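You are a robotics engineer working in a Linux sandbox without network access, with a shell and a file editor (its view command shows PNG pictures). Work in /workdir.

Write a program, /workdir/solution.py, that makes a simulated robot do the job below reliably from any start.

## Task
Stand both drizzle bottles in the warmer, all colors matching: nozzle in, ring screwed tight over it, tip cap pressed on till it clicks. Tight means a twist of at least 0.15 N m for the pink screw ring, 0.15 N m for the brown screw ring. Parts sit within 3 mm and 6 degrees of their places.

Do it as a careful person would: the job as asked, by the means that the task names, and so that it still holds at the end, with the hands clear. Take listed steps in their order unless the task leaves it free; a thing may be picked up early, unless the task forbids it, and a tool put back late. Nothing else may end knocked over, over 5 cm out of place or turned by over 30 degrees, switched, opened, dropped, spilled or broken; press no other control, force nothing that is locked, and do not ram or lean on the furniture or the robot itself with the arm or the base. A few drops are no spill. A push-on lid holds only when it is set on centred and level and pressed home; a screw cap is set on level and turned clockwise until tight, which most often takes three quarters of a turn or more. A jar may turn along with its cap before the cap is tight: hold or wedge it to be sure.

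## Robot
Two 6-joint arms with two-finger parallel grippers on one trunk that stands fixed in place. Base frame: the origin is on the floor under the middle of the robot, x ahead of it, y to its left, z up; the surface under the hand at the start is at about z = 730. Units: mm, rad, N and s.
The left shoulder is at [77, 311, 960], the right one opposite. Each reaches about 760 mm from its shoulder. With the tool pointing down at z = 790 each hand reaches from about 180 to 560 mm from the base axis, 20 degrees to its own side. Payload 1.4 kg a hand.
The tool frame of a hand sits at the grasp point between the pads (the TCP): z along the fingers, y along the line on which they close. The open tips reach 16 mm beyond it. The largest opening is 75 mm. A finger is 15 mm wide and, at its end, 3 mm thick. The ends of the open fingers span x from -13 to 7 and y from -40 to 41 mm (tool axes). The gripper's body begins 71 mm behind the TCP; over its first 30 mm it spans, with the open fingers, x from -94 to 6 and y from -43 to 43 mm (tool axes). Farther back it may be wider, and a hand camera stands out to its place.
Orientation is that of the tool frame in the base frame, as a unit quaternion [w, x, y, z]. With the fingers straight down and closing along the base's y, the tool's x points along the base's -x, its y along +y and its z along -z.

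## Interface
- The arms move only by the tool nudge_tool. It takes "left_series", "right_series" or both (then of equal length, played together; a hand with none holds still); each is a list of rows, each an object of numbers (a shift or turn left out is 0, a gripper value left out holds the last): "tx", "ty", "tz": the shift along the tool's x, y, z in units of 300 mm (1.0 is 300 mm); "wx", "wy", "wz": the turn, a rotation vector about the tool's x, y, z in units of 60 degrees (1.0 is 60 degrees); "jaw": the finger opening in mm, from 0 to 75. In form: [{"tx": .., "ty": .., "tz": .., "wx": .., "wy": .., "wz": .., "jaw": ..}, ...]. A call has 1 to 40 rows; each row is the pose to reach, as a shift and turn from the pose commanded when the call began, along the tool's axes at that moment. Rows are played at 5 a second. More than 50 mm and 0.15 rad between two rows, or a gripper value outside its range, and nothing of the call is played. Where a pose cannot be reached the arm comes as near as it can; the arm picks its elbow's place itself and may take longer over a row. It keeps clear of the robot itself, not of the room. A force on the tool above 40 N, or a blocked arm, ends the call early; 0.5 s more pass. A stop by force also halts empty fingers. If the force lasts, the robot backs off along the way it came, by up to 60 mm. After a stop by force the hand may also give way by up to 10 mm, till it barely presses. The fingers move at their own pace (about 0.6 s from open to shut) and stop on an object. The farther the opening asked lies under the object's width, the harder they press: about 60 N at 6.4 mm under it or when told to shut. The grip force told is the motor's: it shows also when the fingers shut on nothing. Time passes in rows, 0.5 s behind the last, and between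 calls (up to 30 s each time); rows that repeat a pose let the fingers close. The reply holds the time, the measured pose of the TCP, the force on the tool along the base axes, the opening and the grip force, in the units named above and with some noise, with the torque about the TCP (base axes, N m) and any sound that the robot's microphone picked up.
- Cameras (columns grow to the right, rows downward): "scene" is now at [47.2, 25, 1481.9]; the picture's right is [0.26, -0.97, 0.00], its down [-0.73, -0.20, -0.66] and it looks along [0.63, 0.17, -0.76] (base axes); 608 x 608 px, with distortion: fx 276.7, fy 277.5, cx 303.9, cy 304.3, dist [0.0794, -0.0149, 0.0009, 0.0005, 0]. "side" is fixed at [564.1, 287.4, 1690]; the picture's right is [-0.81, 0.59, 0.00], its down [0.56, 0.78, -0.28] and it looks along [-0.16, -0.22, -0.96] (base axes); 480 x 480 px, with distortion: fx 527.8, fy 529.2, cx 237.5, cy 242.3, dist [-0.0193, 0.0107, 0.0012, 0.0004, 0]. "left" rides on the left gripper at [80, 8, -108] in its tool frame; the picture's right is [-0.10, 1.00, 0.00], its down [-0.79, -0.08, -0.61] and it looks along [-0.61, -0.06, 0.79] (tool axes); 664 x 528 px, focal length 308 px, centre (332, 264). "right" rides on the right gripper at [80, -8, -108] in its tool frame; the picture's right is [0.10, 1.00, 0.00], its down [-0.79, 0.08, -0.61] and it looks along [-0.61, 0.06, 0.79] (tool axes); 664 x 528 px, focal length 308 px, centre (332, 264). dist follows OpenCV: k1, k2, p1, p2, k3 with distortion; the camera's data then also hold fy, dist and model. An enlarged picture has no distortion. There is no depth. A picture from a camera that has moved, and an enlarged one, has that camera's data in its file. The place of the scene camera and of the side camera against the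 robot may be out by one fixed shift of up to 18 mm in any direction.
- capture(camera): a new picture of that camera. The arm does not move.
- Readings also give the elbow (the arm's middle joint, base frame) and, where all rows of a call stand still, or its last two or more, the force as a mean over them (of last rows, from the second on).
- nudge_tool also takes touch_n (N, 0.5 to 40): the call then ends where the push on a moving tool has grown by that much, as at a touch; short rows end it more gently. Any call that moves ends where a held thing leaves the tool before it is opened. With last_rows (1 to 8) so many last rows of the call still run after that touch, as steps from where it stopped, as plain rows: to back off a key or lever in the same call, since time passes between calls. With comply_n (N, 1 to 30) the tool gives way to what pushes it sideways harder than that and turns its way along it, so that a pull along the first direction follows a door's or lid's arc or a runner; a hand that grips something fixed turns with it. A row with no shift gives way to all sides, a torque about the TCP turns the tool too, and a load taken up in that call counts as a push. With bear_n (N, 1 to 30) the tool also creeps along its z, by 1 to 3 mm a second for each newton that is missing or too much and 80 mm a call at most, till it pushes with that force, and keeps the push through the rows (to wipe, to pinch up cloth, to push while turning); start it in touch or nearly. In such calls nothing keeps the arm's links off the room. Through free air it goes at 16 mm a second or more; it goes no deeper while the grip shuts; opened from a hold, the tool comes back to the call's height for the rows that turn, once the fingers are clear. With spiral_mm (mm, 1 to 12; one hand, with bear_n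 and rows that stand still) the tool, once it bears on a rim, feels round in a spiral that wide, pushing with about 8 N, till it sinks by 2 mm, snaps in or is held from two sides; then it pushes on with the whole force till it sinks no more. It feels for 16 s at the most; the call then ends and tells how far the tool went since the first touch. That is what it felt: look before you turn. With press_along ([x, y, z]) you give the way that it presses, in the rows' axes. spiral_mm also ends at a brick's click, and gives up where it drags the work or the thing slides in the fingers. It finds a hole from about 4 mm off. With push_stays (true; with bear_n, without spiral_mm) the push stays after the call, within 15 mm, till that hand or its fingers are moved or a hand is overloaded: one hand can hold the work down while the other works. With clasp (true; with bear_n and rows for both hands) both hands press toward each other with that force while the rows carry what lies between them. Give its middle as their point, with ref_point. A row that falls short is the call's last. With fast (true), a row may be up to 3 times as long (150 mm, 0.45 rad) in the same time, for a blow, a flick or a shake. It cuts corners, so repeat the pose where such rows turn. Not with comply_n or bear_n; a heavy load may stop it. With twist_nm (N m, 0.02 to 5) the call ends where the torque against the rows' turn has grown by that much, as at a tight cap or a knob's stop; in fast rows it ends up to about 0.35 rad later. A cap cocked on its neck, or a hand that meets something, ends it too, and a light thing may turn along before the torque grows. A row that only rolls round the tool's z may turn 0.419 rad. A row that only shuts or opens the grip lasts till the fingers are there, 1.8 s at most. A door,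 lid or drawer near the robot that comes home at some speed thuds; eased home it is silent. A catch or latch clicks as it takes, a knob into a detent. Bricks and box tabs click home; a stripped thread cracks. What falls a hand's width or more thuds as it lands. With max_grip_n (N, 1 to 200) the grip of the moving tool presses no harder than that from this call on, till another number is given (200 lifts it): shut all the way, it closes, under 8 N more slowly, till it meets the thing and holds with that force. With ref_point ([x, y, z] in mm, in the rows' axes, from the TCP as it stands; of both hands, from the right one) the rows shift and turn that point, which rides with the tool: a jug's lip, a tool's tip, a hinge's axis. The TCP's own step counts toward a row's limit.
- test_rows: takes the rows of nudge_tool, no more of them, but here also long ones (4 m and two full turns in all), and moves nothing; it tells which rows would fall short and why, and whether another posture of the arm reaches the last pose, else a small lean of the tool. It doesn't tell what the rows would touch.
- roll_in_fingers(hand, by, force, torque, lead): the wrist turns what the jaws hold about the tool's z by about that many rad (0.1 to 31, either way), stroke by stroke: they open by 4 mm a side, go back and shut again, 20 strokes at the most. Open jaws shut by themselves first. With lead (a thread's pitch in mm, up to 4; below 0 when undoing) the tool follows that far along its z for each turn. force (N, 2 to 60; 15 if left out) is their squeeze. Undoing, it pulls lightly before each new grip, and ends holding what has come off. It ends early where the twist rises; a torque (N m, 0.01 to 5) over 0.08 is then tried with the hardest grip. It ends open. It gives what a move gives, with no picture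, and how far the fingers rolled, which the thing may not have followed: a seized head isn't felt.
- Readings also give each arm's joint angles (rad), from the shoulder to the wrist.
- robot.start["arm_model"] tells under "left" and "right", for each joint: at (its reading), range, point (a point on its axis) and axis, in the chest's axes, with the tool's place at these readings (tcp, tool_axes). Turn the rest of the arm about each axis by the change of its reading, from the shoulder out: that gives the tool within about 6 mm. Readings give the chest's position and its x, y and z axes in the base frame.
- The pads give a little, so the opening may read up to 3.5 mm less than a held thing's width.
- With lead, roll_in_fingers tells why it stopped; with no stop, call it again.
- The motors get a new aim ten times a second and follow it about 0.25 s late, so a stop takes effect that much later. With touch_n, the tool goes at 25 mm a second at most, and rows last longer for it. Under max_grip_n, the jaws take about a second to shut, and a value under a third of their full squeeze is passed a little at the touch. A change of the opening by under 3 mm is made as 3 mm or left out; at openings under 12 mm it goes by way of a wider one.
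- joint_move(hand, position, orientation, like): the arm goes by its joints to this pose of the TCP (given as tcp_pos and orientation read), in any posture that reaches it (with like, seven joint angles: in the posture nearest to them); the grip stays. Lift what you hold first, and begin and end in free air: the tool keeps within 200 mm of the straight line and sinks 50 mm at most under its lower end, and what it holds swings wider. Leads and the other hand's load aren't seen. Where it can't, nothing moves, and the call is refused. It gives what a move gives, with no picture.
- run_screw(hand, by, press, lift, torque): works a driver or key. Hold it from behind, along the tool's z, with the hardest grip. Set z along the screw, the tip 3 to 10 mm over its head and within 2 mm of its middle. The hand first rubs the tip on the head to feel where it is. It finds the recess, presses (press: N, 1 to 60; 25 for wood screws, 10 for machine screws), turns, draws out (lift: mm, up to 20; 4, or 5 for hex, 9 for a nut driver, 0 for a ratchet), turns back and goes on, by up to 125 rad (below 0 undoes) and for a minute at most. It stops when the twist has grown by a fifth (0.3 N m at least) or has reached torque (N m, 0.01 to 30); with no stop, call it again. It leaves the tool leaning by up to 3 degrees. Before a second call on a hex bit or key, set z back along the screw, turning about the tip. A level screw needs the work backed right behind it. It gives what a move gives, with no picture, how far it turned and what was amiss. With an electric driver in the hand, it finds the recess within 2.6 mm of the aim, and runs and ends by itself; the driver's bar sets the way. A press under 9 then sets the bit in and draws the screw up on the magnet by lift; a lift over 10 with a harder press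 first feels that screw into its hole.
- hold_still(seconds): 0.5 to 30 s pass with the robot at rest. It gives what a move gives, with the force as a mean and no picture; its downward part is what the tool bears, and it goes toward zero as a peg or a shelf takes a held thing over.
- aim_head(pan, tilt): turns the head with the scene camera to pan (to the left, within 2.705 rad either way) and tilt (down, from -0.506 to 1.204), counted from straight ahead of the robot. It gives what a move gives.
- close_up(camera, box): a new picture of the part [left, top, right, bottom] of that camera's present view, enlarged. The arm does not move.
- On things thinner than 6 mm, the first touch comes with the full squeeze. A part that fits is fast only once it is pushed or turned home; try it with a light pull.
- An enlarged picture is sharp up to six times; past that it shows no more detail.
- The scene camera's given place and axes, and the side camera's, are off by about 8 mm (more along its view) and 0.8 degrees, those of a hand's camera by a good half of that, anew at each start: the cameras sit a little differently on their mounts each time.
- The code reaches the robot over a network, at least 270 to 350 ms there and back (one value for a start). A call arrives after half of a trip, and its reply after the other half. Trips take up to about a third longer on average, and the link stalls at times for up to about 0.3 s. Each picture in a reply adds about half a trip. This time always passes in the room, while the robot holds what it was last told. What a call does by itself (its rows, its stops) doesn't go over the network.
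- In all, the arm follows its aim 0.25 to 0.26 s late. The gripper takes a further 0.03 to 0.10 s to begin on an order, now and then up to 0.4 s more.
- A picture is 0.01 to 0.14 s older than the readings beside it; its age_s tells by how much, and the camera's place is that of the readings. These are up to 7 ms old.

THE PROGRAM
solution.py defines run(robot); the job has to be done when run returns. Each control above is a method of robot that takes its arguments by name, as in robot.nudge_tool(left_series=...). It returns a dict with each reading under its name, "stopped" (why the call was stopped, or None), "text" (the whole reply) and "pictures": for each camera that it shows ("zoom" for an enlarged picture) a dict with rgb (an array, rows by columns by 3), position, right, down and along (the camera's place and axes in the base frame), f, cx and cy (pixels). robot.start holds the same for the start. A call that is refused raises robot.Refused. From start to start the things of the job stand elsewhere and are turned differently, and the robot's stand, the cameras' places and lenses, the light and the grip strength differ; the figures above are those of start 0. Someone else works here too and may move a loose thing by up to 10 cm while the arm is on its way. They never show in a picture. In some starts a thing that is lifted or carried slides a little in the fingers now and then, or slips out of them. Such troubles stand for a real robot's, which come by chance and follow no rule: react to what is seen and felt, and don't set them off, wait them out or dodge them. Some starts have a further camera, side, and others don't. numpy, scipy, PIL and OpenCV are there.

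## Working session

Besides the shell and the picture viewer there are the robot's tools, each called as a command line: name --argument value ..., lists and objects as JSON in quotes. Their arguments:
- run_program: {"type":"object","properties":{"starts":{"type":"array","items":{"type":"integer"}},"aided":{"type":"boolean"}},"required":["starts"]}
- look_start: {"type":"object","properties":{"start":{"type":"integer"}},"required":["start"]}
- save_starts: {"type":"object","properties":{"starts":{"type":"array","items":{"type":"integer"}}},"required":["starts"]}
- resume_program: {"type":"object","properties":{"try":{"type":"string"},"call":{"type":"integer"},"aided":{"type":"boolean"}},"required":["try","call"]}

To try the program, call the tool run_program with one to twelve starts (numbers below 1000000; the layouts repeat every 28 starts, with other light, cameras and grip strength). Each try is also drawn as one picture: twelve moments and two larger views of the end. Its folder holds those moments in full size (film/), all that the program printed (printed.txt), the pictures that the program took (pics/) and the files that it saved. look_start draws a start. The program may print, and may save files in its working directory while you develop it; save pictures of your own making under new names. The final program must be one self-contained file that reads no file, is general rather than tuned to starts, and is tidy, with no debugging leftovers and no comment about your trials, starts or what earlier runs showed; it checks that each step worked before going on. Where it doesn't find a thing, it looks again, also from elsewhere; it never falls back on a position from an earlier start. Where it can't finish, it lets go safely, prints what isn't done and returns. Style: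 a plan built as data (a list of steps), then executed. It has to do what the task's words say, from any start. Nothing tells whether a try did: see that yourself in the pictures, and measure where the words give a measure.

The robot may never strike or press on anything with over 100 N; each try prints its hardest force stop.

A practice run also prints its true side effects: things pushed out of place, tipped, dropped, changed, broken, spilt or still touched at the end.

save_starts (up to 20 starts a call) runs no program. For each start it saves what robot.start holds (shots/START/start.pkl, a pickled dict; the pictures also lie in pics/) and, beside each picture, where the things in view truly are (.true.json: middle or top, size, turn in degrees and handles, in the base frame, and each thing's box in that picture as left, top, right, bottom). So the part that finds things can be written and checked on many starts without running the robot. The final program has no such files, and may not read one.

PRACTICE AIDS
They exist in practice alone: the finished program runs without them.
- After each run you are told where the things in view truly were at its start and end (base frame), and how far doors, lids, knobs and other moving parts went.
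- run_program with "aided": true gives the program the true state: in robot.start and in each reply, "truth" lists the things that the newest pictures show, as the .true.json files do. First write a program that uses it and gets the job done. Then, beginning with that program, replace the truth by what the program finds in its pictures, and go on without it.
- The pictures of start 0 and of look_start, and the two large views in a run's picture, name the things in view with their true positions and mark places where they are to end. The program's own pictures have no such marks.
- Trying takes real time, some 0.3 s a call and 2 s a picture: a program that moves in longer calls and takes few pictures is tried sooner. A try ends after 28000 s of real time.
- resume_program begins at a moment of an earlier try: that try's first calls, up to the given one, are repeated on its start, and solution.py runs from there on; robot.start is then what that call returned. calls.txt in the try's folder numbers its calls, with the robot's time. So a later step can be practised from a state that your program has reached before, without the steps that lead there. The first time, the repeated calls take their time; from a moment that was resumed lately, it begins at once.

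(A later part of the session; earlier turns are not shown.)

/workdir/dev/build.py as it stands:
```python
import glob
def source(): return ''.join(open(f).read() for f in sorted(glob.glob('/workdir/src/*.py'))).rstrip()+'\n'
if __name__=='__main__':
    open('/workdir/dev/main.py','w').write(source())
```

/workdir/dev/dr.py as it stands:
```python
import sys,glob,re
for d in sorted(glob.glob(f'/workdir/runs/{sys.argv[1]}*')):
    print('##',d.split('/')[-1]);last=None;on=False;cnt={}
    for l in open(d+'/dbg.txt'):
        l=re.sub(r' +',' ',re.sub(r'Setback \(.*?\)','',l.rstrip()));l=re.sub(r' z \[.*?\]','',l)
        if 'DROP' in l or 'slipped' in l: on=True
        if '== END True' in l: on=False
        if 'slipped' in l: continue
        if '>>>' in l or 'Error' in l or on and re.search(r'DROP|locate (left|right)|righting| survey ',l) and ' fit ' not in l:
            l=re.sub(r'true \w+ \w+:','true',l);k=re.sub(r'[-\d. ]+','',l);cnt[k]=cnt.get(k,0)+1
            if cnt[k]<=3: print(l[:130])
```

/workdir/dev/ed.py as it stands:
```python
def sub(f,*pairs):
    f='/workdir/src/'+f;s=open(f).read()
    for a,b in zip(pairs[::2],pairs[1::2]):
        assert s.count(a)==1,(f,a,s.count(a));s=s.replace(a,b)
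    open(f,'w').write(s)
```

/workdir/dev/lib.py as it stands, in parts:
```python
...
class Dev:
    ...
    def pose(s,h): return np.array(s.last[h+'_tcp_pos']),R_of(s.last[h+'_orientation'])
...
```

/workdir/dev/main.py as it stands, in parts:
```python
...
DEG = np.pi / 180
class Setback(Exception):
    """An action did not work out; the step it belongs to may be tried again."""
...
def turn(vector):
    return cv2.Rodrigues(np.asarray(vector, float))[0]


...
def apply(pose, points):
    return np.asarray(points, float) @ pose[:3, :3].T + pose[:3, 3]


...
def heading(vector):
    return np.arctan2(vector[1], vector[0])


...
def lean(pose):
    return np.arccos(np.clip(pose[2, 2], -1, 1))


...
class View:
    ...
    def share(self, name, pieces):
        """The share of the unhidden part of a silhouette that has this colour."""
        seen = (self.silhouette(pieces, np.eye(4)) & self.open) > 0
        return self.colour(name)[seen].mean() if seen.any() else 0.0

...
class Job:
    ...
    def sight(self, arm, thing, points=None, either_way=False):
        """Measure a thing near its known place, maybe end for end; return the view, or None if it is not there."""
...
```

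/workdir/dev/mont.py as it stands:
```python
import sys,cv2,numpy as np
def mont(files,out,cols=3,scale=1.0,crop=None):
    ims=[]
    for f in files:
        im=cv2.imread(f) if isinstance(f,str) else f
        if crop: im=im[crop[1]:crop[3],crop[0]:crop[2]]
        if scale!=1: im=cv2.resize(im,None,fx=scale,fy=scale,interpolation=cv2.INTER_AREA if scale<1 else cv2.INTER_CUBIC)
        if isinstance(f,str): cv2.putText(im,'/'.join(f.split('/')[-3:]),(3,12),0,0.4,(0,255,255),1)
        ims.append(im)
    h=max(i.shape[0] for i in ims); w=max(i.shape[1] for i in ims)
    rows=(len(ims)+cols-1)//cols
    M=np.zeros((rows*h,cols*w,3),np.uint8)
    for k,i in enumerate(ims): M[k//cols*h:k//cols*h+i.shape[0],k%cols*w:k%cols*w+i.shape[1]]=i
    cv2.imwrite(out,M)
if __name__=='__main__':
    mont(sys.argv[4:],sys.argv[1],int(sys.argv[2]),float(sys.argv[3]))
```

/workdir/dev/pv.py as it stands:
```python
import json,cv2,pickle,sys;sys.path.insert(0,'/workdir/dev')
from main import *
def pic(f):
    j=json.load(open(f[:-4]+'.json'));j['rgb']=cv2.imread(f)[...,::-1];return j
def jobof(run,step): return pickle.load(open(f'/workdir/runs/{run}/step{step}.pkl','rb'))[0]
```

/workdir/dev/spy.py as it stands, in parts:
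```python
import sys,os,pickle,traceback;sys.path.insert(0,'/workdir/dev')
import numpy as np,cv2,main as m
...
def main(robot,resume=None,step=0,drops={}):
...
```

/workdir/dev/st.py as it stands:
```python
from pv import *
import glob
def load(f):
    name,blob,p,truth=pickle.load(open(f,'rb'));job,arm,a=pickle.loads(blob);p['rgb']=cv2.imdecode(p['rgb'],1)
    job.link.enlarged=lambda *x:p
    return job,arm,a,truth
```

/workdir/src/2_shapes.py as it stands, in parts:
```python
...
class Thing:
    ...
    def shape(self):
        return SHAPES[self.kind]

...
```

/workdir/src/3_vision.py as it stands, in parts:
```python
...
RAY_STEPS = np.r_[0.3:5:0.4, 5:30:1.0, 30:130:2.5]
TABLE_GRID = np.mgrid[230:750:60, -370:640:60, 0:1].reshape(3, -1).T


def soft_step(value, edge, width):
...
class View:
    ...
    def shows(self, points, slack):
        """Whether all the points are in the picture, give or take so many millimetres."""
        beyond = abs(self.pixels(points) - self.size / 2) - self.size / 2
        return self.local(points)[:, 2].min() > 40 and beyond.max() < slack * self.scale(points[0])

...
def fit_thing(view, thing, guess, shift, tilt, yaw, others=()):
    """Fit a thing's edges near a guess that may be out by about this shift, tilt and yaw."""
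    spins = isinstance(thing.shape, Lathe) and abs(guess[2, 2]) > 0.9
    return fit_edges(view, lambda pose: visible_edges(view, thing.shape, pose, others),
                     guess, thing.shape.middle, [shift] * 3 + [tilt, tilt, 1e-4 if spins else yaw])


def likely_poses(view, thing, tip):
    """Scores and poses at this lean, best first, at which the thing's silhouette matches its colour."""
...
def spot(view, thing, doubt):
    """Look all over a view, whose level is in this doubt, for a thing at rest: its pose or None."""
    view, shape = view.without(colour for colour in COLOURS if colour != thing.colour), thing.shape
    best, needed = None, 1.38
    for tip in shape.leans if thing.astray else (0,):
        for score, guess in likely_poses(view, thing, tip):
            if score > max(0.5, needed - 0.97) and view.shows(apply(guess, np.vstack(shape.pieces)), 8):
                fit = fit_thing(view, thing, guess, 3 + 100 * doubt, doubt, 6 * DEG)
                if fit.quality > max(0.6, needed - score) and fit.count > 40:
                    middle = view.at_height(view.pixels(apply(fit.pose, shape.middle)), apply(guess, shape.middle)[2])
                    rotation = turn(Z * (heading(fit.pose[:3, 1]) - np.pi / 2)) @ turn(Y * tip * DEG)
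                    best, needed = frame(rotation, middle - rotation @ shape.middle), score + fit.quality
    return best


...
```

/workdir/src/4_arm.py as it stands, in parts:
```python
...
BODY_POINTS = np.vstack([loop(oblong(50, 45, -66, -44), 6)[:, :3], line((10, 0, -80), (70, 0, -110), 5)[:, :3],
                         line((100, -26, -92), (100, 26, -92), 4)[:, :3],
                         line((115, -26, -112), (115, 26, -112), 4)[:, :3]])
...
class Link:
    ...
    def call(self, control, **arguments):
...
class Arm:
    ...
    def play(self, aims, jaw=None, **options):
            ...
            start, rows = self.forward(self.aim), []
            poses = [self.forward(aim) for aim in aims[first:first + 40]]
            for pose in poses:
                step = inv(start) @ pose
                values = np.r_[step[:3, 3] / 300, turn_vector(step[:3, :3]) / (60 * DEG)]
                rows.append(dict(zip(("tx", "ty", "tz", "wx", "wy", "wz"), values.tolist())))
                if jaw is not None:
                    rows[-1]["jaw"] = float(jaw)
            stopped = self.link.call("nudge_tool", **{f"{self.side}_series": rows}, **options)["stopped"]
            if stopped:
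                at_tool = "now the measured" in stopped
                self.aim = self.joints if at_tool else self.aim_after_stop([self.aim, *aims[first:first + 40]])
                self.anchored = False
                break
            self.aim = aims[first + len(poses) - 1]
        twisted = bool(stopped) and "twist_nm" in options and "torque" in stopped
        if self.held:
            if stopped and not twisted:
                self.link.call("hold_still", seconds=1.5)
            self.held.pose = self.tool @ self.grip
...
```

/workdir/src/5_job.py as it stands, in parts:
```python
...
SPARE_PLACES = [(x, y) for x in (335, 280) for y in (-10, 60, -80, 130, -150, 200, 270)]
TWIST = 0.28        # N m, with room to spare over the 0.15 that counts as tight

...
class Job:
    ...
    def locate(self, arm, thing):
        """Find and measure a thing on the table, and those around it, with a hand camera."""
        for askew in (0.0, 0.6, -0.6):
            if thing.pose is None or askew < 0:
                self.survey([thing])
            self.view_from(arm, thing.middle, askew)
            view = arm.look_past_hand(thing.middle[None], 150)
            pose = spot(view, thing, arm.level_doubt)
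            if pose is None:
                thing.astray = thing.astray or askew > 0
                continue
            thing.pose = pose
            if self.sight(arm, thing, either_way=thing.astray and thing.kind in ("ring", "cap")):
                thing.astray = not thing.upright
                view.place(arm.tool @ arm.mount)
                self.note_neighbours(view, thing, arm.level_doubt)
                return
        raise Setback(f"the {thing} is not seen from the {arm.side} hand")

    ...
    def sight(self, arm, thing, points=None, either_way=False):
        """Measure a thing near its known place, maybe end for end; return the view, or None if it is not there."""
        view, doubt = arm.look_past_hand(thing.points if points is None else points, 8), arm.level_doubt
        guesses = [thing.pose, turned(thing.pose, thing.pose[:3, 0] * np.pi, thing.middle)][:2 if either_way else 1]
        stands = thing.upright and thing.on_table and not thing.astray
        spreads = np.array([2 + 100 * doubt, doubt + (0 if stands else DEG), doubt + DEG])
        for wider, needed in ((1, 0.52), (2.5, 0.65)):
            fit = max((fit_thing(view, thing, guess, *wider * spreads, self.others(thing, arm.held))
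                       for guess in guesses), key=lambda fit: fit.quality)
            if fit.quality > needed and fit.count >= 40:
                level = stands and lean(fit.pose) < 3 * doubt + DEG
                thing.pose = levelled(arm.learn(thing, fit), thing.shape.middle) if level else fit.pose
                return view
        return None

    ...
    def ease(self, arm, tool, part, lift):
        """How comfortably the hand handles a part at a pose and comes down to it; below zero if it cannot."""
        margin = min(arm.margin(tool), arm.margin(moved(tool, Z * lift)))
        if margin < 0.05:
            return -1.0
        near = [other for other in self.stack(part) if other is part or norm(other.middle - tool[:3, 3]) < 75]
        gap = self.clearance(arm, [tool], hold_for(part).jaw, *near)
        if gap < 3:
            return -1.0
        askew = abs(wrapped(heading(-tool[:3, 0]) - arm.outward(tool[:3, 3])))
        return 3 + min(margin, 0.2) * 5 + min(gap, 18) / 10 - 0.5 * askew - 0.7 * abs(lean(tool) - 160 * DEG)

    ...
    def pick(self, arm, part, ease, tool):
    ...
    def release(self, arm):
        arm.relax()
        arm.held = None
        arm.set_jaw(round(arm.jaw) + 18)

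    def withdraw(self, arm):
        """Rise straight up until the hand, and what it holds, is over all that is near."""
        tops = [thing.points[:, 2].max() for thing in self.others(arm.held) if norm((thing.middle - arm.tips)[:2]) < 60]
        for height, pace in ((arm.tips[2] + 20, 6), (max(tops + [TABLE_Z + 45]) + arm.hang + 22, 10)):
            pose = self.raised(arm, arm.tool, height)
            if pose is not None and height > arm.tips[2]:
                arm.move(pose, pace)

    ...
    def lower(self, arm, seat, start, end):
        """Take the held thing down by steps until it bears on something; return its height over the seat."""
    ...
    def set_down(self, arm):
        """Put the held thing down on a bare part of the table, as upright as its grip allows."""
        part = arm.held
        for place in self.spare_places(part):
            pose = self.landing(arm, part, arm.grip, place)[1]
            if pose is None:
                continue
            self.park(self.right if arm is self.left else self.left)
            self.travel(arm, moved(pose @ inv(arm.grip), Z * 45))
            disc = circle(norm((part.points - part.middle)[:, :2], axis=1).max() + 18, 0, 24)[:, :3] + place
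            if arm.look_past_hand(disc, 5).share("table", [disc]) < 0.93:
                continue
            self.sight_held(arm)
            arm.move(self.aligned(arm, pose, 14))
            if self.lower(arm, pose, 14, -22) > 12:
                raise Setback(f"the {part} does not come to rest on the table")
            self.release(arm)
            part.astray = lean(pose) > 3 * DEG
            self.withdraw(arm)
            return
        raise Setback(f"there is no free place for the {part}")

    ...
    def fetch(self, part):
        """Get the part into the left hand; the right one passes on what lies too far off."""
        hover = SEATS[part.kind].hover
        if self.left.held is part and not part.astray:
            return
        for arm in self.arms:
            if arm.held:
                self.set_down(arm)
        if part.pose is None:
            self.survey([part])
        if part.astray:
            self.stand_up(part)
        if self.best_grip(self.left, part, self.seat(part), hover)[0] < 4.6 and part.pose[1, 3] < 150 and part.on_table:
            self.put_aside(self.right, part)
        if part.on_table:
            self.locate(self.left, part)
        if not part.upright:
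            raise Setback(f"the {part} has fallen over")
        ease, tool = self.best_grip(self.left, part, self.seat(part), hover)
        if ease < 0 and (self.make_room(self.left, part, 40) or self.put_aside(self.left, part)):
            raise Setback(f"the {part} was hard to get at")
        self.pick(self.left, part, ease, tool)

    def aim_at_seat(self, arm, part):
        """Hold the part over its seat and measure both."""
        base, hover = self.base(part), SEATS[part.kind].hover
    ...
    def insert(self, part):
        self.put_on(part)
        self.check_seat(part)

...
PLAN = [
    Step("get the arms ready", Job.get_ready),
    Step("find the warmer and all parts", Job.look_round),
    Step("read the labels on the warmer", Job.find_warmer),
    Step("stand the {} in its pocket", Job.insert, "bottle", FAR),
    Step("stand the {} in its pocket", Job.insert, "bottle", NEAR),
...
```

```bash
cd /workdir && ls runs/021_start24 runs/021_start24/pics | head -60 | tr '\n' ' '; awk '$1>=33 && $1<=60' runs/021_start24/dbg.txt | cut -c1-160; grep "END False" runs/021_start24/dbg.txt | head -2 | cut -c1-200
```

```text
runs/021_start24: calls.txt dbg.txt film film.png fits moves.pkl pics printed.txt solution.py st step1.pkl step10.pkl step11.pkl step12.pkl step13.pkl step14.pkl step15.pkl step16.pkl step17.pkl step2.pkl step3.pkl step4.pkl step5.pkl step6.pkl step7.pkl step8.pkl step9.pkl  runs/021_start24/pics: 000_left.json 000_left.png 000_right.json 000_right.png 000_scene.json 000_scene.png 000_side.json 000_side.png 001_zoom.json 001_zoom.png 006_zoom.json 006_zoom.png 007_zoom.json 007_zoom.png 012_zoom.json 012_zoom.png 014_scene.json 014_scene.png 015_zoom.json 015_zoom.png 016_zoom.json 016_zoom.png 017_zoom.json 017_zoom.png 020_zoom.json 020_zoom.png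 021_zoom.json 021_zoom.png 024_zoom.json 024_zoom.png 34    fit pink bottle (sight_held<pick) q=0.84 n=254 at [535.3 244.6 752.3] moved [ 0.3 -0.5  0.6] [ 0.3  0.1 -0.2] lean 0.3
35 DROP pink bottle [553.2 200.1 794.1]
38 >>> Setback (stand the pink bottle in its pocket): the pink bottle has slipped out of the fingers
284 == END False true pink bottle: [552.0, 165.0, 781.0] yaw -75.0 tilt 49 z [728.0, 835.0] offsets [  0.1  -4.5   9.6 -28.7  -9.9 -25.9] [0. 0. 0. 0. 0. 0.]
373 == END False true pink nozzle: [520.0, -132.0, 755.0] yaw 100.0 tilt 0 z [734.0, 777.0] offsets [  0.1   6.9  -5.5 -23.8  -3.7 -15. ] [0. 0. 0. 0. 0. 0.]
```

View /workdir/runs/021_start24/film.png

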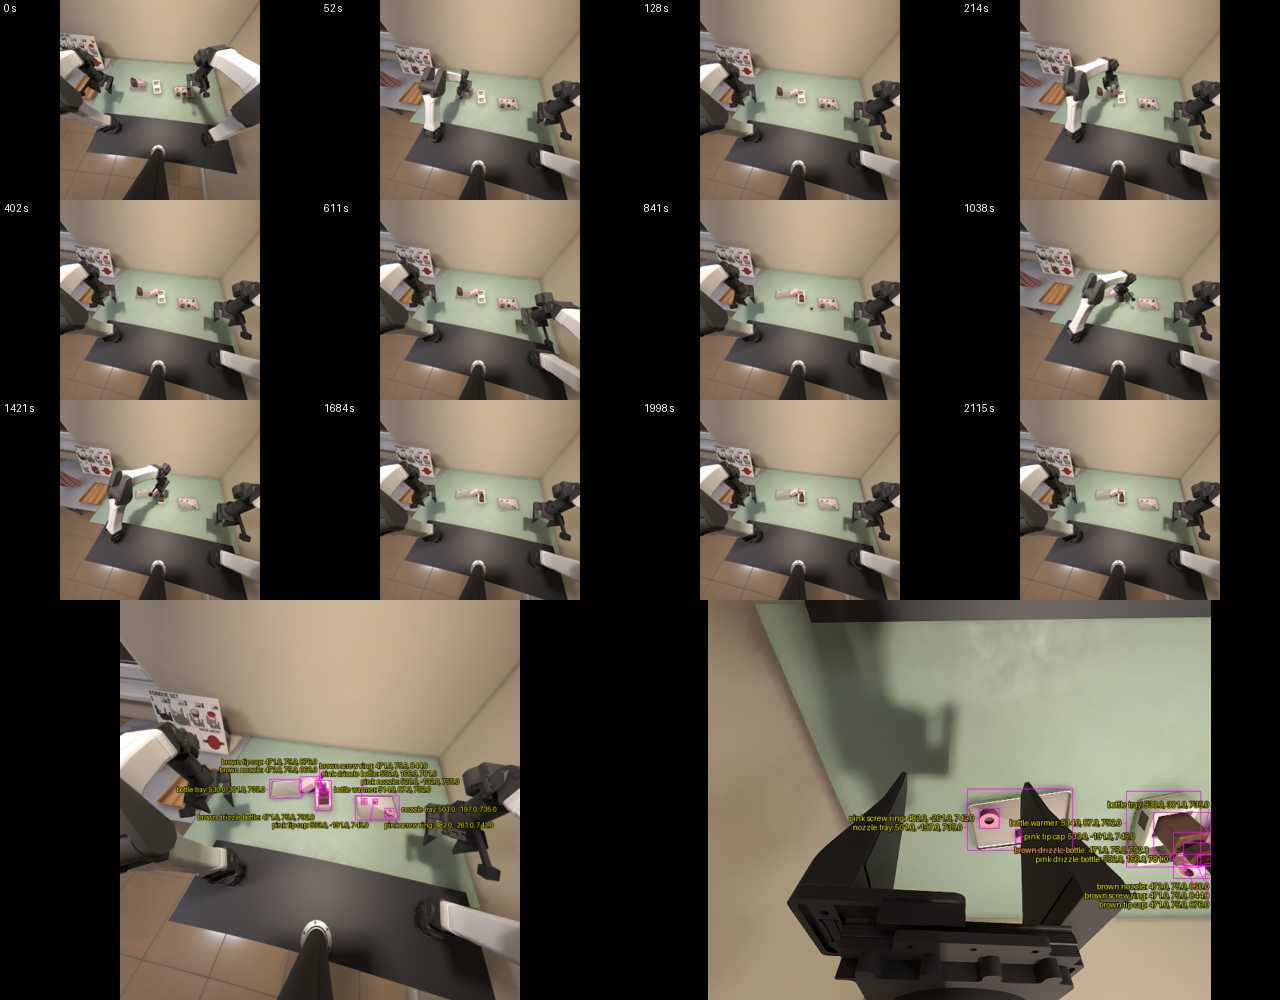

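```bash
cd /workdir && python3 - <<'EOF'
import sys;sys.path.insert(0,'/workdir/dev')
from ed import sub
sub('3_vision.py','''TABLE_GRID = np.mgrid[230:750:60, -370:640:60, 0:1].reshape(3, -1).T
''','''TABLE_GRID = np.mgrid[230:750:60, -370:640:60, 0:1].reshape(3, -1).T
PROPPED = (22, 46, 68)      # leans at which to look for a fallen thing that rests against another
''','''    for tip in shape.leans if thing.astray else (0,):
        for score, guess in likely_poses(view, thing, tip):
            if score > max(0.5, needed - 0.97) and view.shows(apply(guess, np.vstack(shape.pieces)), 8):
                fit = fit_thing(view, thing, guess, 3 + 100 * doubt, doubt, 6 * DEG)
''','''    for tip in shape.leans + PROPPED if thing.astray else (0,):
        propped = tip in PROPPED
        for score, guess in likely_poses(view, thing, tip):
            score -= 0.08 * propped
            if score > max(0.5, needed - 0.97) and view.shows(apply(guess, np.vstack(shape.pieces)), 8):
                fit = fit_thing(view, thing, guess, 3 + 100 * doubt, doubt + 7 * DEG * propped, 6 * DEG)
''','''                    rotation = turn(Z * (heading(fit.pose[:3, 1]) - np.pi / 2)) @ turn(Y * tip * DEG)
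''','''                    resting = turn(Z * (heading(fit.pose[:3, 1]) - np.pi / 2)) @ turn(Y * tip * DEG)
                    rotation = fit.pose[:3, :3] if propped else resting
''')
sub('4_arm.py','''            stopped = self.link.call("nudge_tool", **{f"{self.side}_series": rows}, **options)["stopped"]
            if stopped:
                at_tool = "now the measured" in stopped
''','''            reply = self.link.call("nudge_tool", **{f"{self.side}_series": rows}, **options)
            fell_short = any("out of reach" in name for name in reply)
            stopped = "stopped short of a pose" if fell_short else reply["stopped"]
            if stopped:
                at_tool = fell_short or "now the measured" in stopped
''')
sub('5_job.py','''                thing.astray = not thing.upright
''','''                thing.astray = lean(thing.pose) > 8 * DEG
''','''                       for guess in guesses), key=lambda fit: fit.quality)
''','''                       for guess in guesses), key=lambda fit: fit.quality + 0.04 * fit.pose[2, 2])
''','''        if margin < 0.05:
            return -1.0
''','''        if margin < 0.05 or apply(tool, BODY_POINTS)[:, 0].min() < TRUNK_X:
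            return -1.0
''','''TWIST = 0.28 ''','''TRUNK_X = 190       # a hand that is low over the table stays this far ahead of the robot's middle
TWIST = 0.28 ''','''            if self.lower(arm, pose, 14, -22) > 12:
                raise Setback(f"the {part} does not come to rest on the table")
            self.release(arm)
''','''            if self.lower(arm, pose, 14, -22) > 12:
                self.withdraw(arm)
                continue
            self.release(arm)
''','''        self.pick(self.left, part, ease, tool)

    def aim_at_seat''','''        self.pick(self.left, part, ease, tool)
        part.astray = False

    def aim_at_seat''')
EOF
python3 dev/build.py; grep "== STEP 4\|>>> Setback (stand the pink bottle in its pocket): the pink bottle has" runs/021_start24/dbg.txt; sed -n 34,42p runs/021_start24/calls.txt | cut -c1-120; cat > solution.py <<'EOF'
import sys;sys.path.insert(0,'/workdir/dev')
import spy
def run(robot):
    spy.m.PLAN[:]=spy.m.PLAN[:5]+spy.m.PLAN[-1:]
    spy.main(robot,drops={'pink bottle':.45,'brown bottle':.55})
EOF
```

```text
20 == STEP 4 stand the pink bottle in its pocket t=31
38 >>> Setback (stand the pink bottle in its pocket): the pink bottle has slipped out of the fingers
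34 56.9 s close_up
35 59.1 s nudge_tool
36 60.7 s nudge_tool
37 64.2 s nudge_tool
38 65.2 s nudge_tool
39 67.1 s nudge_tool
40 69.1 s nudge_tool
41 72.3 s nudge_tool
42 72.7 s close_up
```

run_program --starts '[24,2,9,14]' --aided true

```text
start 24: the program ran to its end; ended at 396 s after 207 calls; force stops 0; side effects: none; picture: runs/024_start24/film.png
truly, at the start (base frame, mm): bottle warmer middle [514.0, 87.0, 752.0], turned -165.0 degrees; pink drizzle bottle middle [530.0, 247.0, 788.0], turned -84.0 degrees; pink nozzle middle [520.0, -132.0, 755.0], turned 100.0 degrees; brown drizzle bottle middle [527.0, 327.0, 788.0], turned -84.0 degrees; brown nozzle middle [472.0, -202.0, 755.0], turned 100.0 degrees; pink screw ring middle [482.0, -261.0, 742.0], turned 100.0 degrees; pink tip cap middle [533.0, -191.0, 745.0], turned 100.0 degrees; brown screw ring middle [461.0, -143.0, 742.0], turned 100.0 degrees; brown tip cap middle [541.0, -251.0, 745.0], turned 100.0 degrees; nozzle tray middle [501.0, -197.0, 735.0], turned -80.0 degrees; bottle tray middle [526.0, 287.0, 735.0], turned -84.0 degrees
truly, at the end (base frame, mm): bottle warmer middle [514.0, 87.0, 752.0], turned -165.0 degrees; pink drizzle bottle middle [558.0, 99.0, 792.0], turned 15.0 degrees; pink nozzle middle [520.0, -132.0, 755.0], turned 100.0 degrees; brown drizzle bottle middle [471.0, 76.0, 792.0], turned -75.0 degrees; brown nozzle middle [472.0, -202.0, 755.0], turned 100.0 degrees; pink screw ring middle [482.0, -261.0, 742.0], turned 100.0 degrees; pink tip cap middle [533.0, -191.0, 745.0], turned 100.0 degrees; brown screw ring middle [461.0, -143.0, 742.0], turned 100.0 degrees; brown tip cap middle [541.0, -251.0, 745.0], turned 100.0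 degrees; nozzle tray middle [501.0, -197.0, 735.0], turned -80.0 degrees; bottle tray middle [526.0, 287.0, 735.0], turned -84.0 degrees
Setback (stand the pink bottle in its pocket): the pink bottle has slipped out of the fingers
Setback (stand the brown bottle in its pocket): the brown bottle has slipped out of the fingers
Setback (stand the brown bottle in its pocket): the brown bottle is not where it was
All done.

start 2: the program ran to its end; ended at 365 s after 195 calls; force stops 0; side effects: none; picture: runs/024_start2/film.png
truly, at the start (base frame, mm): bottle warmer middle [530.0, 132.0, 752.0], turned -20.0 degrees; pink drizzle bottle middle [467.0, 334.0, 788.0], turned -120.0 degrees; pink nozzle middle [526.0, 8.0, 755.0], turned 90.0 degrees; brown drizzle bottle middle [512.0, 400.0, 788.0], turned -120.0 degrees; brown nozzle middle [466.0, -51.0, 755.0], turned 90.0 degrees; pink screw ring middle [466.0, -111.0, 742.0], turned 90.0 degrees; pink tip cap middle [528.0, -52.0, 745.0], turned 90.0 degrees; brown screw ring middle [466.0, 9.0, 742.0], turned 90.0 degrees; brown tip cap middle [526.0, -112.0, 745.0], turned 90.0 degrees; nozzle tray middle [496.0, -51.0, 735.0], turned -90.0 degrees; bottle tray middle [487.0, 368.0, 735.0], turned -120.0 degrees
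truly, at the end (base frame, mm): bottle warmer middle [530.0, 132.0, 752.0], turned -20.0 degrees; pink drizzle bottle middle [488.0, 147.0, 792.0], turned -110.0 degrees; pink nozzle middle [526.0, 8.0, 755.0], turned 90.0 degrees; brown drizzle bottle middle [572.0, 116.0, 792.0], turned 160.0 degrees; brown nozzle middle [466.0, -51.0, 755.0], turned 90.0 degrees; pink screw ring middle [466.0, -111.0, 742.0], turned 90.0 degrees; pink tip cap middle [528.0, -52.0, 745.0], turned 90.0 degrees; brown screw ring middle [466.0, 9.0, 742.0], turned 90.0 degrees; brown tip cap middle [526.0, -112.0, 745.0], turned 90.0 degrees; bottle tray middle [487.0, 368.0, 735.0], turned -120.0 degrees; nozzle tray middle [496.0, -51.0, 735.0], turned -90.0 degrees
Setback (stand the brown bottle in its pocket): the brown bottle has slipped out of the fingers
Setback (stand the pink bottle in its pocket): the pink bottle has slipped out of the fingers
All done.

start 9: the program ran to its end; ended at 302 s after 163 calls; force stops 0; side effects: none; picture: runs/024_start9/film.png
truly, at the start (base frame, mm): bottle warmer middle [525.0, 141.0, 752.0], turned 36.0 degrees; pink drizzle bottle middle [511.0, 333.0, 788.0], turned -86.0 degrees; pink nozzle middle [560.0, -115.0, 755.0], turned 67.0 degrees; brown drizzle bottle middle [511.0, 413.0, 788.0], turned -86.0 degrees; brown nozzle middle [481.0, -146.0, 755.0], turned 67.0 degrees; pink screw ring middle [458.0, -201.0, 742.0], turned 67.0 degrees; pink tip cap middle [538.0, -170.0, 745.0], turned 67.0 degrees; brown screw ring middle [505.0, -91.0, 742.0], turned 67.0 degrees; brown tip cap middle [513.0, -225.0, 745.0], turned 67.0 degrees; nozzle tray middle [509.0, -158.0, 735.0], turned -113.0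 degrees; bottle tray middle [509.0, 373.0, 735.0], turned -86.0 degrees
truly, at the end (base frame, mm): bottle warmer middle [525.0, 141.0, 752.0], turned 36.0 degrees; pink drizzle bottle middle [489.0, 114.0, 792.0], turned 126.0 degrees; pink nozzle middle [560.0, -115.0, 755.0], turned 67.0 degrees; brown drizzle bottle middle [791.0, 318.0, 754.0], turned -41.0 degrees; brown nozzle middle [481.0, -146.0, 755.0], turned 67.0 degrees; pink screw ring middle [458.0, -201.0, 742.0], turned 67.0 degrees; pink tip cap middle [538.0, -170.0, 745.0], turned 67.0 degrees; brown screw ring middle [505.0, -91.0, 742.0], turned 67.0 degrees; brown tip cap middle [513.0, -225.0, 745.0], turned 67.0 degrees; bottle tray middle [508.0, 374.0, 735.0], turned -87.0 degrees; nozzle tray middle [509.0, -158.0, 735.0], turned -113.0 degrees
Setback (stand the brown bottle in its pocket): the brown bottle has slipped out of the fingers
Setback (stand the brown bottle in its pocket): the left hand cannot get at the brown bottle
Setback (stand the brown bottle in its pocket): the left hand cannot get at the brown bottle
Setback (stand the brown bottle in its pocket): the left hand cannot get at the brown bottle
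Setback (stand the brown bottle in its pocket): the left hand cannot get at the brown bottle
Setback (stand the pink bottle in its pocket): the pink bottle has slipped out of the fingers
Setback (stand the brown bottle in its pocket): the left hand cannot get at the brown bottle
Setback (stand the brown bottle in its pocket): the left hand cannot get at the brown bottle
Setback (stand the brown bottle in its pocket): the left hand cannot get at the brown bottle
Setback (stand the brown bottle in its pocket): the left hand cannot get at the brown bottle
Setback (stand the brown bottle in its pocket): the left hand cannot get at the brown bottle
Not done: stand the brown bottle in its pocket

start 14: the program ran to its end; ended at 438 s after 217 calls; force stops 0; side effects: none; picture: runs/024_start14/film.png
truly, at the start (base frame, mm): bottle warmer middle [531.0, 102.0, 752.0], turned -3.0 degrees; pink drizzle bottle middle [487.0, 321.0, 788.0], turned -115.0 degrees; pink nozzle middle [507.0, -58.0, 755.0], turned 97.0 degrees; brown drizzle bottle middle [526.0, 391.0, 788.0], turned -115.0 degrees; brown nozzle middle [455.0, -125.0, 755.0], turned 97.0 degrees; pink screw ring middle [462.0, -185.0, 742.0], turned 97.0 degrees; pink tip cap middle [516.0, -118.0, 745.0], turned 97.0 degrees; brown screw ring middle [447.0, -66.0, 742.0], turned 97.0 degrees; brown tip cap middle [522.0, -177.0, 745.0], turned 97.0 degrees; nozzle tray middle [484.0, -122.0, 735.0], turned -83.0 degrees; bottle tray middle [504.0, 357.0, 735.0], turned -115.0 degrees
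truly, at the end (base frame, mm): bottle warmer middle [531.0, 102.0, 752.0], turned -3.0 degrees; pink drizzle bottle middle [486.0, 105.0, 792.0], turned 178.0 degrees; pink nozzle middle [507.0, -58.0, 755.0], turned 97.0 degrees; brown drizzle bottle middle [577.0, 101.0, 792.0], turned 178.0 degrees; brown nozzle middle [455.0, -125.0, 755.0], turned 97.0 degrees; pink screw ring middle [462.0, -185.0, 742.0], turned 97.0 degrees; pink tip cap middle [516.0, -118.0, 745.0], turned 97.0 degrees; brown screw ring middle [447.0, -66.0, 742.0], turned 97.0 degrees; brown tip cap middle [522.0, -177.0, 745.0], turned 97.0 degrees; bottle tray middle [504.0, 357.0, 735.0], turned -115.0 degrees; nozzle tray middle [484.0, -122.0, 735.0], turned -83.0 degrees
Setback (stand the brown bottle in its pocket): the brown bottle has slipped out of the fingers
Setback (stand the brown bottle in its pocket): the brown bottle has fallen over
Setback (stand the pink bottle in its pocket): the pink bottle has slipped out of the fingers
All done.
```

```bash
cd /workdir && python3 dev/dr.py 024 | cut -c1-140 | grep -v "^[0-9]* >>>" | head -50; cat > dev/lint.py <<'EOF'
import ast,re,collections
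s=open('/workdir/dev/main.py').read();t=ast.parse(s)
for i,l in enumerate(s.split('\n'),1):
    if len(l)>120: print('long',i,len(l),l.strip()[:70])
use=collections.Counter()
for n in ast.walk(t):
    if isinstance(n,ast.Name) and isinstance(n.ctx,ast.Load): use[n.id]+=1
    if isinstance(n,ast.Attribute) and isinstance(n.ctx,ast.Load): use[n.attr]+=1
for n in ast.walk(t):
    if isinstance(n,(ast.FunctionDef,ast.ClassDef)) and not use[n.name] and not n.name.startswith('__'): print('unused def',n.name)
    if isinstance(n,ast.Attribute) and isinstance(n.ctx,ast.Store) and not use[n.attr]: print('unused attr',n.attr)
    if isinstance(n,ast.Name) and isinstance(n.ctx,ast.Store) and not use[n.id] and n.id!='_': print('unused name',n.id,n.lineno)
    if isinstance(n,ast.alias) and not use[(n.asname or n.name)]: print('unused import',n.name)
    if isinstance(n,ast.FunctionDef):
        loads={x.id for x in ast.walk(n) if isinstance(x,ast.Name) and isinstance(x.ctx,ast.Load)}
        for v in {x.id for x in ast.walk(n) if isinstance(x,ast.Name) and isinstance(x.ctx,ast.Store)}|{a.arg for a in n.args.args}:
            if v not in loads and v not in('_','self'): print('unused local',n.name,v)
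EOF
python3 dev/lint.py
```

```text
## 024_start14
35 DROP brown bottle [582.6 267.7 836.4]
45 locate left brown bottle [486.9 321.1 808.7] lean 0 true [478.0, 198.0, 754.0] yaw -96.0 tilt 90
53 survey brown bottle[535.4 200.4]
56 locate left brown bottle [455.8 199.1 753.9] lean 90 true [478.0, 198.0, 754.0] yaw -96.0 tilt 90
60 locate left brown bottle [456.9 200. 753.9] lean 90 true [478.0, 198.0, 754.0] yaw -96.0 tilt 90
60 righting_grip left brown bottle 4.8 tilt 42
140 DROP pink bottle [501.9 258.2 793.2]
153 survey pink bottle[450.4 267.6]
156 locate left pink bottle [377.4 230.8 754.2] lean 90 true [397.0, 238.0, 754.0] yaw -68.0 tilt 90
156 righting_grip left pink bottle 5.3 tilt 38
183 locate left pink bottle [333.8 -17.7 807.4] lean 1 true [332.0, -17.0, 784.0] yaw 141.0 tilt 0
186 locate left pink bottle [332.1 -18.4 806.9] lean 0 true [332.0, -17.0, 784.0] yaw 141.0 tilt 0
## 024_start2
35 DROP brown bottle [574.5 239.5 838. ]
43 locate left brown bottle [575.3 241.1 804.7] lean 0 true [572.0, 238.0, 784.0] yaw -169.0 tilt 0
46 locate left brown bottle [575.2 241.5 805.4] lean 0 true [572.0, 238.0, 784.0] yaw -169.0 tilt 0
94 DROP pink bottle [506.7 270.2 796.2]
102 locate left pink bottle [594.5 205.3 754.3] lean 90 true [573.0, 212.0, 754.0] yaw -114.0 tilt 90
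102 righting_grip left pink bottle 4.7 tilt 15
133 locate left pink bottle [334. -11.4 756.7] lean 89 true [345.0, 8.0, 754.0] yaw 141.0 tilt 90
133 righting_grip left pink bottle 4.9 tilt -34
160 locate left pink bottle [339.1 -14.7 807.4] lean 0 true [336.0, -13.0, 784.0] yaw -141.0 tilt 0
## 024_start24
34 DROP pink bottle [552.8 202.3 794.9]
42 locate left pink bottle [556.5 147.3 795. ] lean 50 true [550.0, 165.0, 781.0] yaw -75.0 tilt 50
42 righting_grip left pink bottle 4.8 tilt 15
66 locate left pink bottle [334.5 -9.8 807.6] lean 1 true [333.0, -7.0, 784.0] yaw -48.0 tilt 0
69 locate left pink bottle [335.1 -10.1 807.8] lean 0 true [333.0, -7.0, 784.0] yaw -48.0 tilt 0
121 DROP brown bottle [504.8 194.7 797.8]
134 survey brown bottle[458.7 220.3]
137 locate left brown bottle [383.1 209.5 752.8] lean 90 true [399.0, 210.0, 754.0] yaw -133.0 tilt 90
137 righting_grip left brown bottle 5.5 tilt 38
143 locate left brown bottle [336.4 268.9 752.8] lean 90 true [351.0, 270.0, 754.0] yaw -171.0 tilt 90
143 righting_grip left brown bottle 5.5 tilt 38
168 locate left brown bottle [334.4 -16.3 807.2] lean 1 true [328.0, -13.0, 784.0] yaw -130.0 tilt 0
## 024_start9
35 DROP brown bottle [577.3 258.6 865.7]
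43 locate left brown bottle [762.6 307.1 755. ] lean 90 true [791.0, 318.0, 754.0] yaw -41.0 tilt 90
43 righting_grip left brown bottle -1.0 False
47 locate left brown bottle [767.9 313.7 756. ] lean 90 true [791.0, 318.0, 754.0] yaw -41.0 tilt 90
47 righting_grip left brown bottle -1.0 False
51 locate left brown bottle [769.4 312.5 756.4] lean 90 true [791.0, 318.0, 754.0] yaw -41.0 tilt 90
51 righting_grip left brown bottle -1.0 False
59 locate left pink bottle [496.4 339.2 808.5] lean 0 true [511.0, 333.0, 788.0] yaw -86.0 tilt 0
73 DROP pink bottle [523.2 216.3 796.3]
81 locate left pink bottle [480.4 283.9 765.1] lean 84 true [510.0, 267.0, 762.0] yaw -132.0 tilt 83
81 righting_grip left pink bottle 5.3 tilt 34
106 locate left pink bottle [337.3 -15.2 807.6] lean 0 true [350.0, -18.0, 784.0] yaw 140.0 tilt 0
long 879 122 self.lead = np.clip(self.lead + np.where(driven, 0.3, 0.1 * driven.any
long 1167 122 for ease, tool in sorted(((self.ease(arm, tool, part, 25), tool) for t
unused def run
unused local edges eye
```

```bash
cd /workdir && awk '$1>=35 && $1<=60' runs/024_start14/dbg.txt | cut -c1-180; ls runs/024_start14/pics | sed -n 1,200p | grep png | awk -F_ '$1>=38 && $1<=58' | tr '\n' ' '; python3 dev/mont.py /tmp/m.png 3 0.62 $(ls runs/024_start14/pics/*.png | awk -F'/' '{split($NF,a,"_"); if (a[1]>=38 && a[1]<=52) print}')
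```

```text
35 DROP brown bottle [582.6 267.7 836.4]
36      ! nudge_tool  {'heard': 'thud'}
38 >>> Setback (stand the brown bottle in its pocket): the brown bottle has slipped out of the fingers
45    fit brown bottle (sight<locate) q=0.92 n=253 at [486.9 321.  733.7] moved [-0.3 -0.3  0.7] [-0.1  0.1  0.1] lean 0.1
45    locate left brown bottle [486.9 321.1 808.7] lean 0 true brown bottle: [478.0, 198.0, 754.0] yaw -96.0 tilt 90 z [730.0, 778.0]
45    best_grip left brown bottle 4.6 tilt 25
53    survey brown bottle[535.4 200.4]
56    fit brown bottle (sight<locate) q=0.89 n=283 at [530.4 191.1 753.5] moved [ 1.1 -1.7 -3.1] [ 0.4  0.3 -0.1] lean 89.7
56    locate left brown bottle [455.8 199.1 753.9] lean 90 true brown bottle: [478.0, 198.0, 754.0] yaw -96.0 tilt 90 z [730.0, 778.0]
56 >>> Setback (stand the brown bottle in its pocket): the brown bottle has fallen over
60    fit brown bottle (sight<locate) q=0.91 n=281 at [531.4 192.2 753.6] moved [ 2.5 -0.6 -3.1] [-0.5  0.2 -0.1] lean 89.8
60    locate left brown bottle [456.9 200.  753.9] lean 90 true brown bottle: [478.0, 198.0, 754.0] yaw -96.0 tilt 90 z [730.0, 778.0]
60    righting_grip left brown bottle 4.8 tilt 42
042_zoom.png 053_zoom.png 056_zoom.png 057_zoom.png 
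```

View /tmp/m.png

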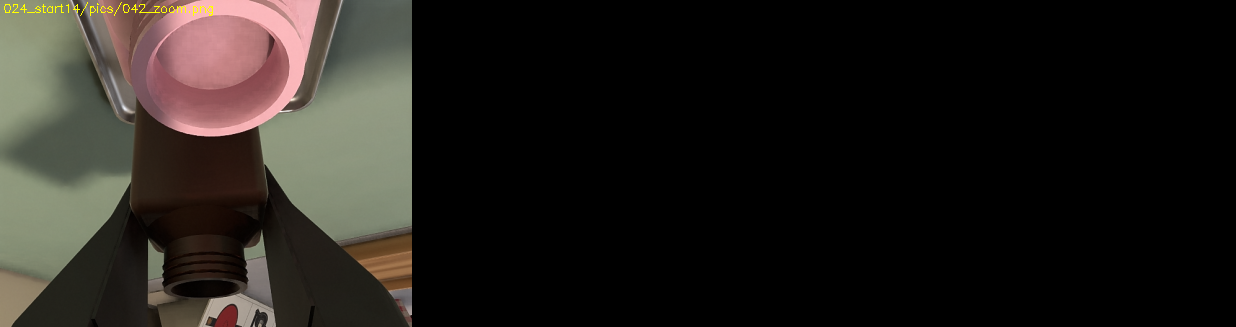

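```bash
cd /workdir && ls runs/024_start14/pics/*.png | xargs -n1 basename | head -40 | tr '\n' ' '; sed -n 38,56p runs/024_start14/calls.txt | tr '\n' ';'; python3 dev/mont.py /tmp/m.png 3 0.62 runs/024_start14/pics/05[367]_zoom.png runs/024_start14/fits/045*
```

```text
000_left.png 000_right.png 000_scene.png 000_side.png 001_zoom.png 006_zoom.png 007_zoom.png 012_zoom.png 014_scene.png 015_zoom.png 016_zoom.png 017_zoom.png 020_zoom.png 021_zoom.png 024_zoom.png 027_zoom.png 028_zoom.png 031_zoom.png 033_zoom.png 036_zoom.png 042_zoom.png 053_zoom.png 056_zoom.png 057_zoom.png 060_zoom.png 062_zoom.png 066_scene.png 067_zoom.png 070_zoom.png 071_zoom.png 075_zoom.png 076_zoom.png 079_zoom.png 082_zoom.png 084_zoom.png 090_zoom.png 094_zoom.png 095_zoom.png 107_zoom.png 108_zoom.png 38 72.2 s nudge_tool;39 74.1 s nudge_tool;40 76.2 s nudge_tool;41 79.7 s nudge_tool;42 80.2 s close_up;43 85.3 s nudge_tool;44 85.7 s close_up;45 88.1 s close_up;46 92.1 s nudge_tool;47 92.4 s close_up;48 96.5 s nudge_tool;49 97.0 s close_up;50 101.8 s nudge_tool;51 103.2 s aim_head;52 103.6 s capture;53 104.1 s close_up;54 111.8 s nudge_tool;55 112.2 s close_up;56 115.1 s close_up;xargs: basename: terminated by signal 13
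```

View /tmp/m.png

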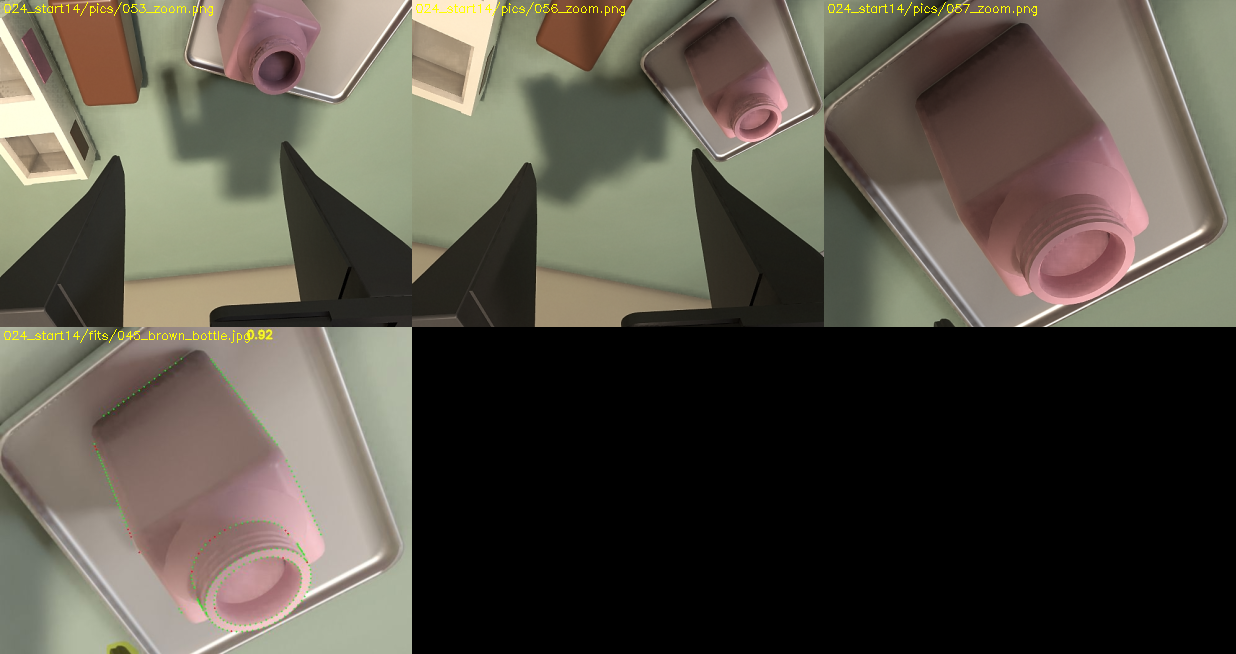

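```bash
cd /workdir && cat > dev/t_top.py <<'EOF'
import sys,glob,re;sys.path.insert(0,'/workdir/dev')
import numpy as np,main as m,st
from st import load
from multiprocessing import Pool
def one(x):
    d,n=x
    try: job,arm,a,tr=load(f'{d}/st/{int(n):03d}_sight.pkl')
    except Exception: return None
    t=a[0]
    if t.kind=='warmer': return None
    v=job.sight(arm,t)
    if v is None: return None
    p=t.points;z=p[:,2];top=p[z>=z.max()-np.ptp(z)/3.5]
    o=[c for c in m.COLOURS if c!=t.colour][0]
    return (round(float(v.share(o,[top])),2),round(float(v.share(t.colour,[top])),2),round(float(v.share(o,[p])),2),str(t),d.split('/')[-1],n)
fs=[]
for d in sorted(glob.glob('/workdir/runs/02[0-4]_*')):
    try: L=open(d+'/dbg.txt').readlines()
    except: continue
    for l in L:
        x=re.match(r'(\d+) +fit (pink|brown) \w+ \(sight<locate',l)
        if x and (d,x[1]) not in fs: fs.append((d,x[1]))
R=[r for r in Pool(8).map(one,fs) if r]
print(len(R))
for r in sorted(R,reverse=True)[:10]: print(r)
print()
for r in sorted(R,key=lambda r:r[1])[:10]: print(r)
EOF
python3 dev/t_top.py; ls dev | tr '\n' ' '
```

```text
216
(0.69, 0.24, 0.39, 'brown bottle', '024_start14', '45')
(0.26, 0.18, 0.19, 'brown ring', '021_start19', '194')
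(0.17, 0.71, 0.01, 'pink nozzle', '021_start19', '222')
(0.14, 0.84, 0.01, 'pink nozzle', '021_start5', '156')
(0.11, 0.78, 0.08, 'pink bottle', '024_start2', '82')
(0.1, 0.87, 0.01, 'pink nozzle', '020_start24', '94')
(0.1, 0.78, 0.07, 'pink bottle', '020_start27', '23')
(0.1, 0.78, 0.06, 'pink bottle', '024_start14', '125')
(0.09, 0.9, 0.01, 'pink nozzle', '020_start27', '90')
(0.08, 0.82, 0.05, 'pink bottle', '020_start4', '25')

(0.0, 0.0, 0.0, 'brown nozzle', '020_start18', '142')
(0.0, 0.0, 0.0, 'brown cap', '020_start19', '335')
(0.0, 0.09, 0.0, 'brown cap', '021_start24', '544')
(0.0, 0.11, 0.0, 'brown cap', '020_start4', '397')
(0.26, 0.18, 0.19, 'brown ring', '021_start19', '194')
(0.69, 0.24, 0.39, 'brown bottle', '024_start14', '45')
(0.0, 0.4, 0.0, 'pink bottle', '024_start2', '102')
(0.0, 0.41, 0.0, 'pink bottle', '024_start24', '42')
(0.03, 0.42, 0.05, 'pink ring', '020_start24', '150')
(0.0, 0.43, 0.0, 'brown nozzle', '021_start19', '300')
5_job_old.py P0.pkl __pycache__ build.py dr.py ed.py exp_ring.py fing.py fing2.py k.py kin.py kin0.py lib.py lint.py m1.png m2.png m3.png main.py mont.py mv.py mvs.py parts.py pv.py r2.py shape.py spied.py spy.py st.py sum.py sv.py t.py t2.py t3.py t4.py t5.py t6.py t_body.py t_body2.py t_cap.py t_top.py tab.py vis.py w2.py w_006_start0.png w_006_start14.png w_006_start3.png wfit.pkl wfit.py wfit2.pkl 
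```

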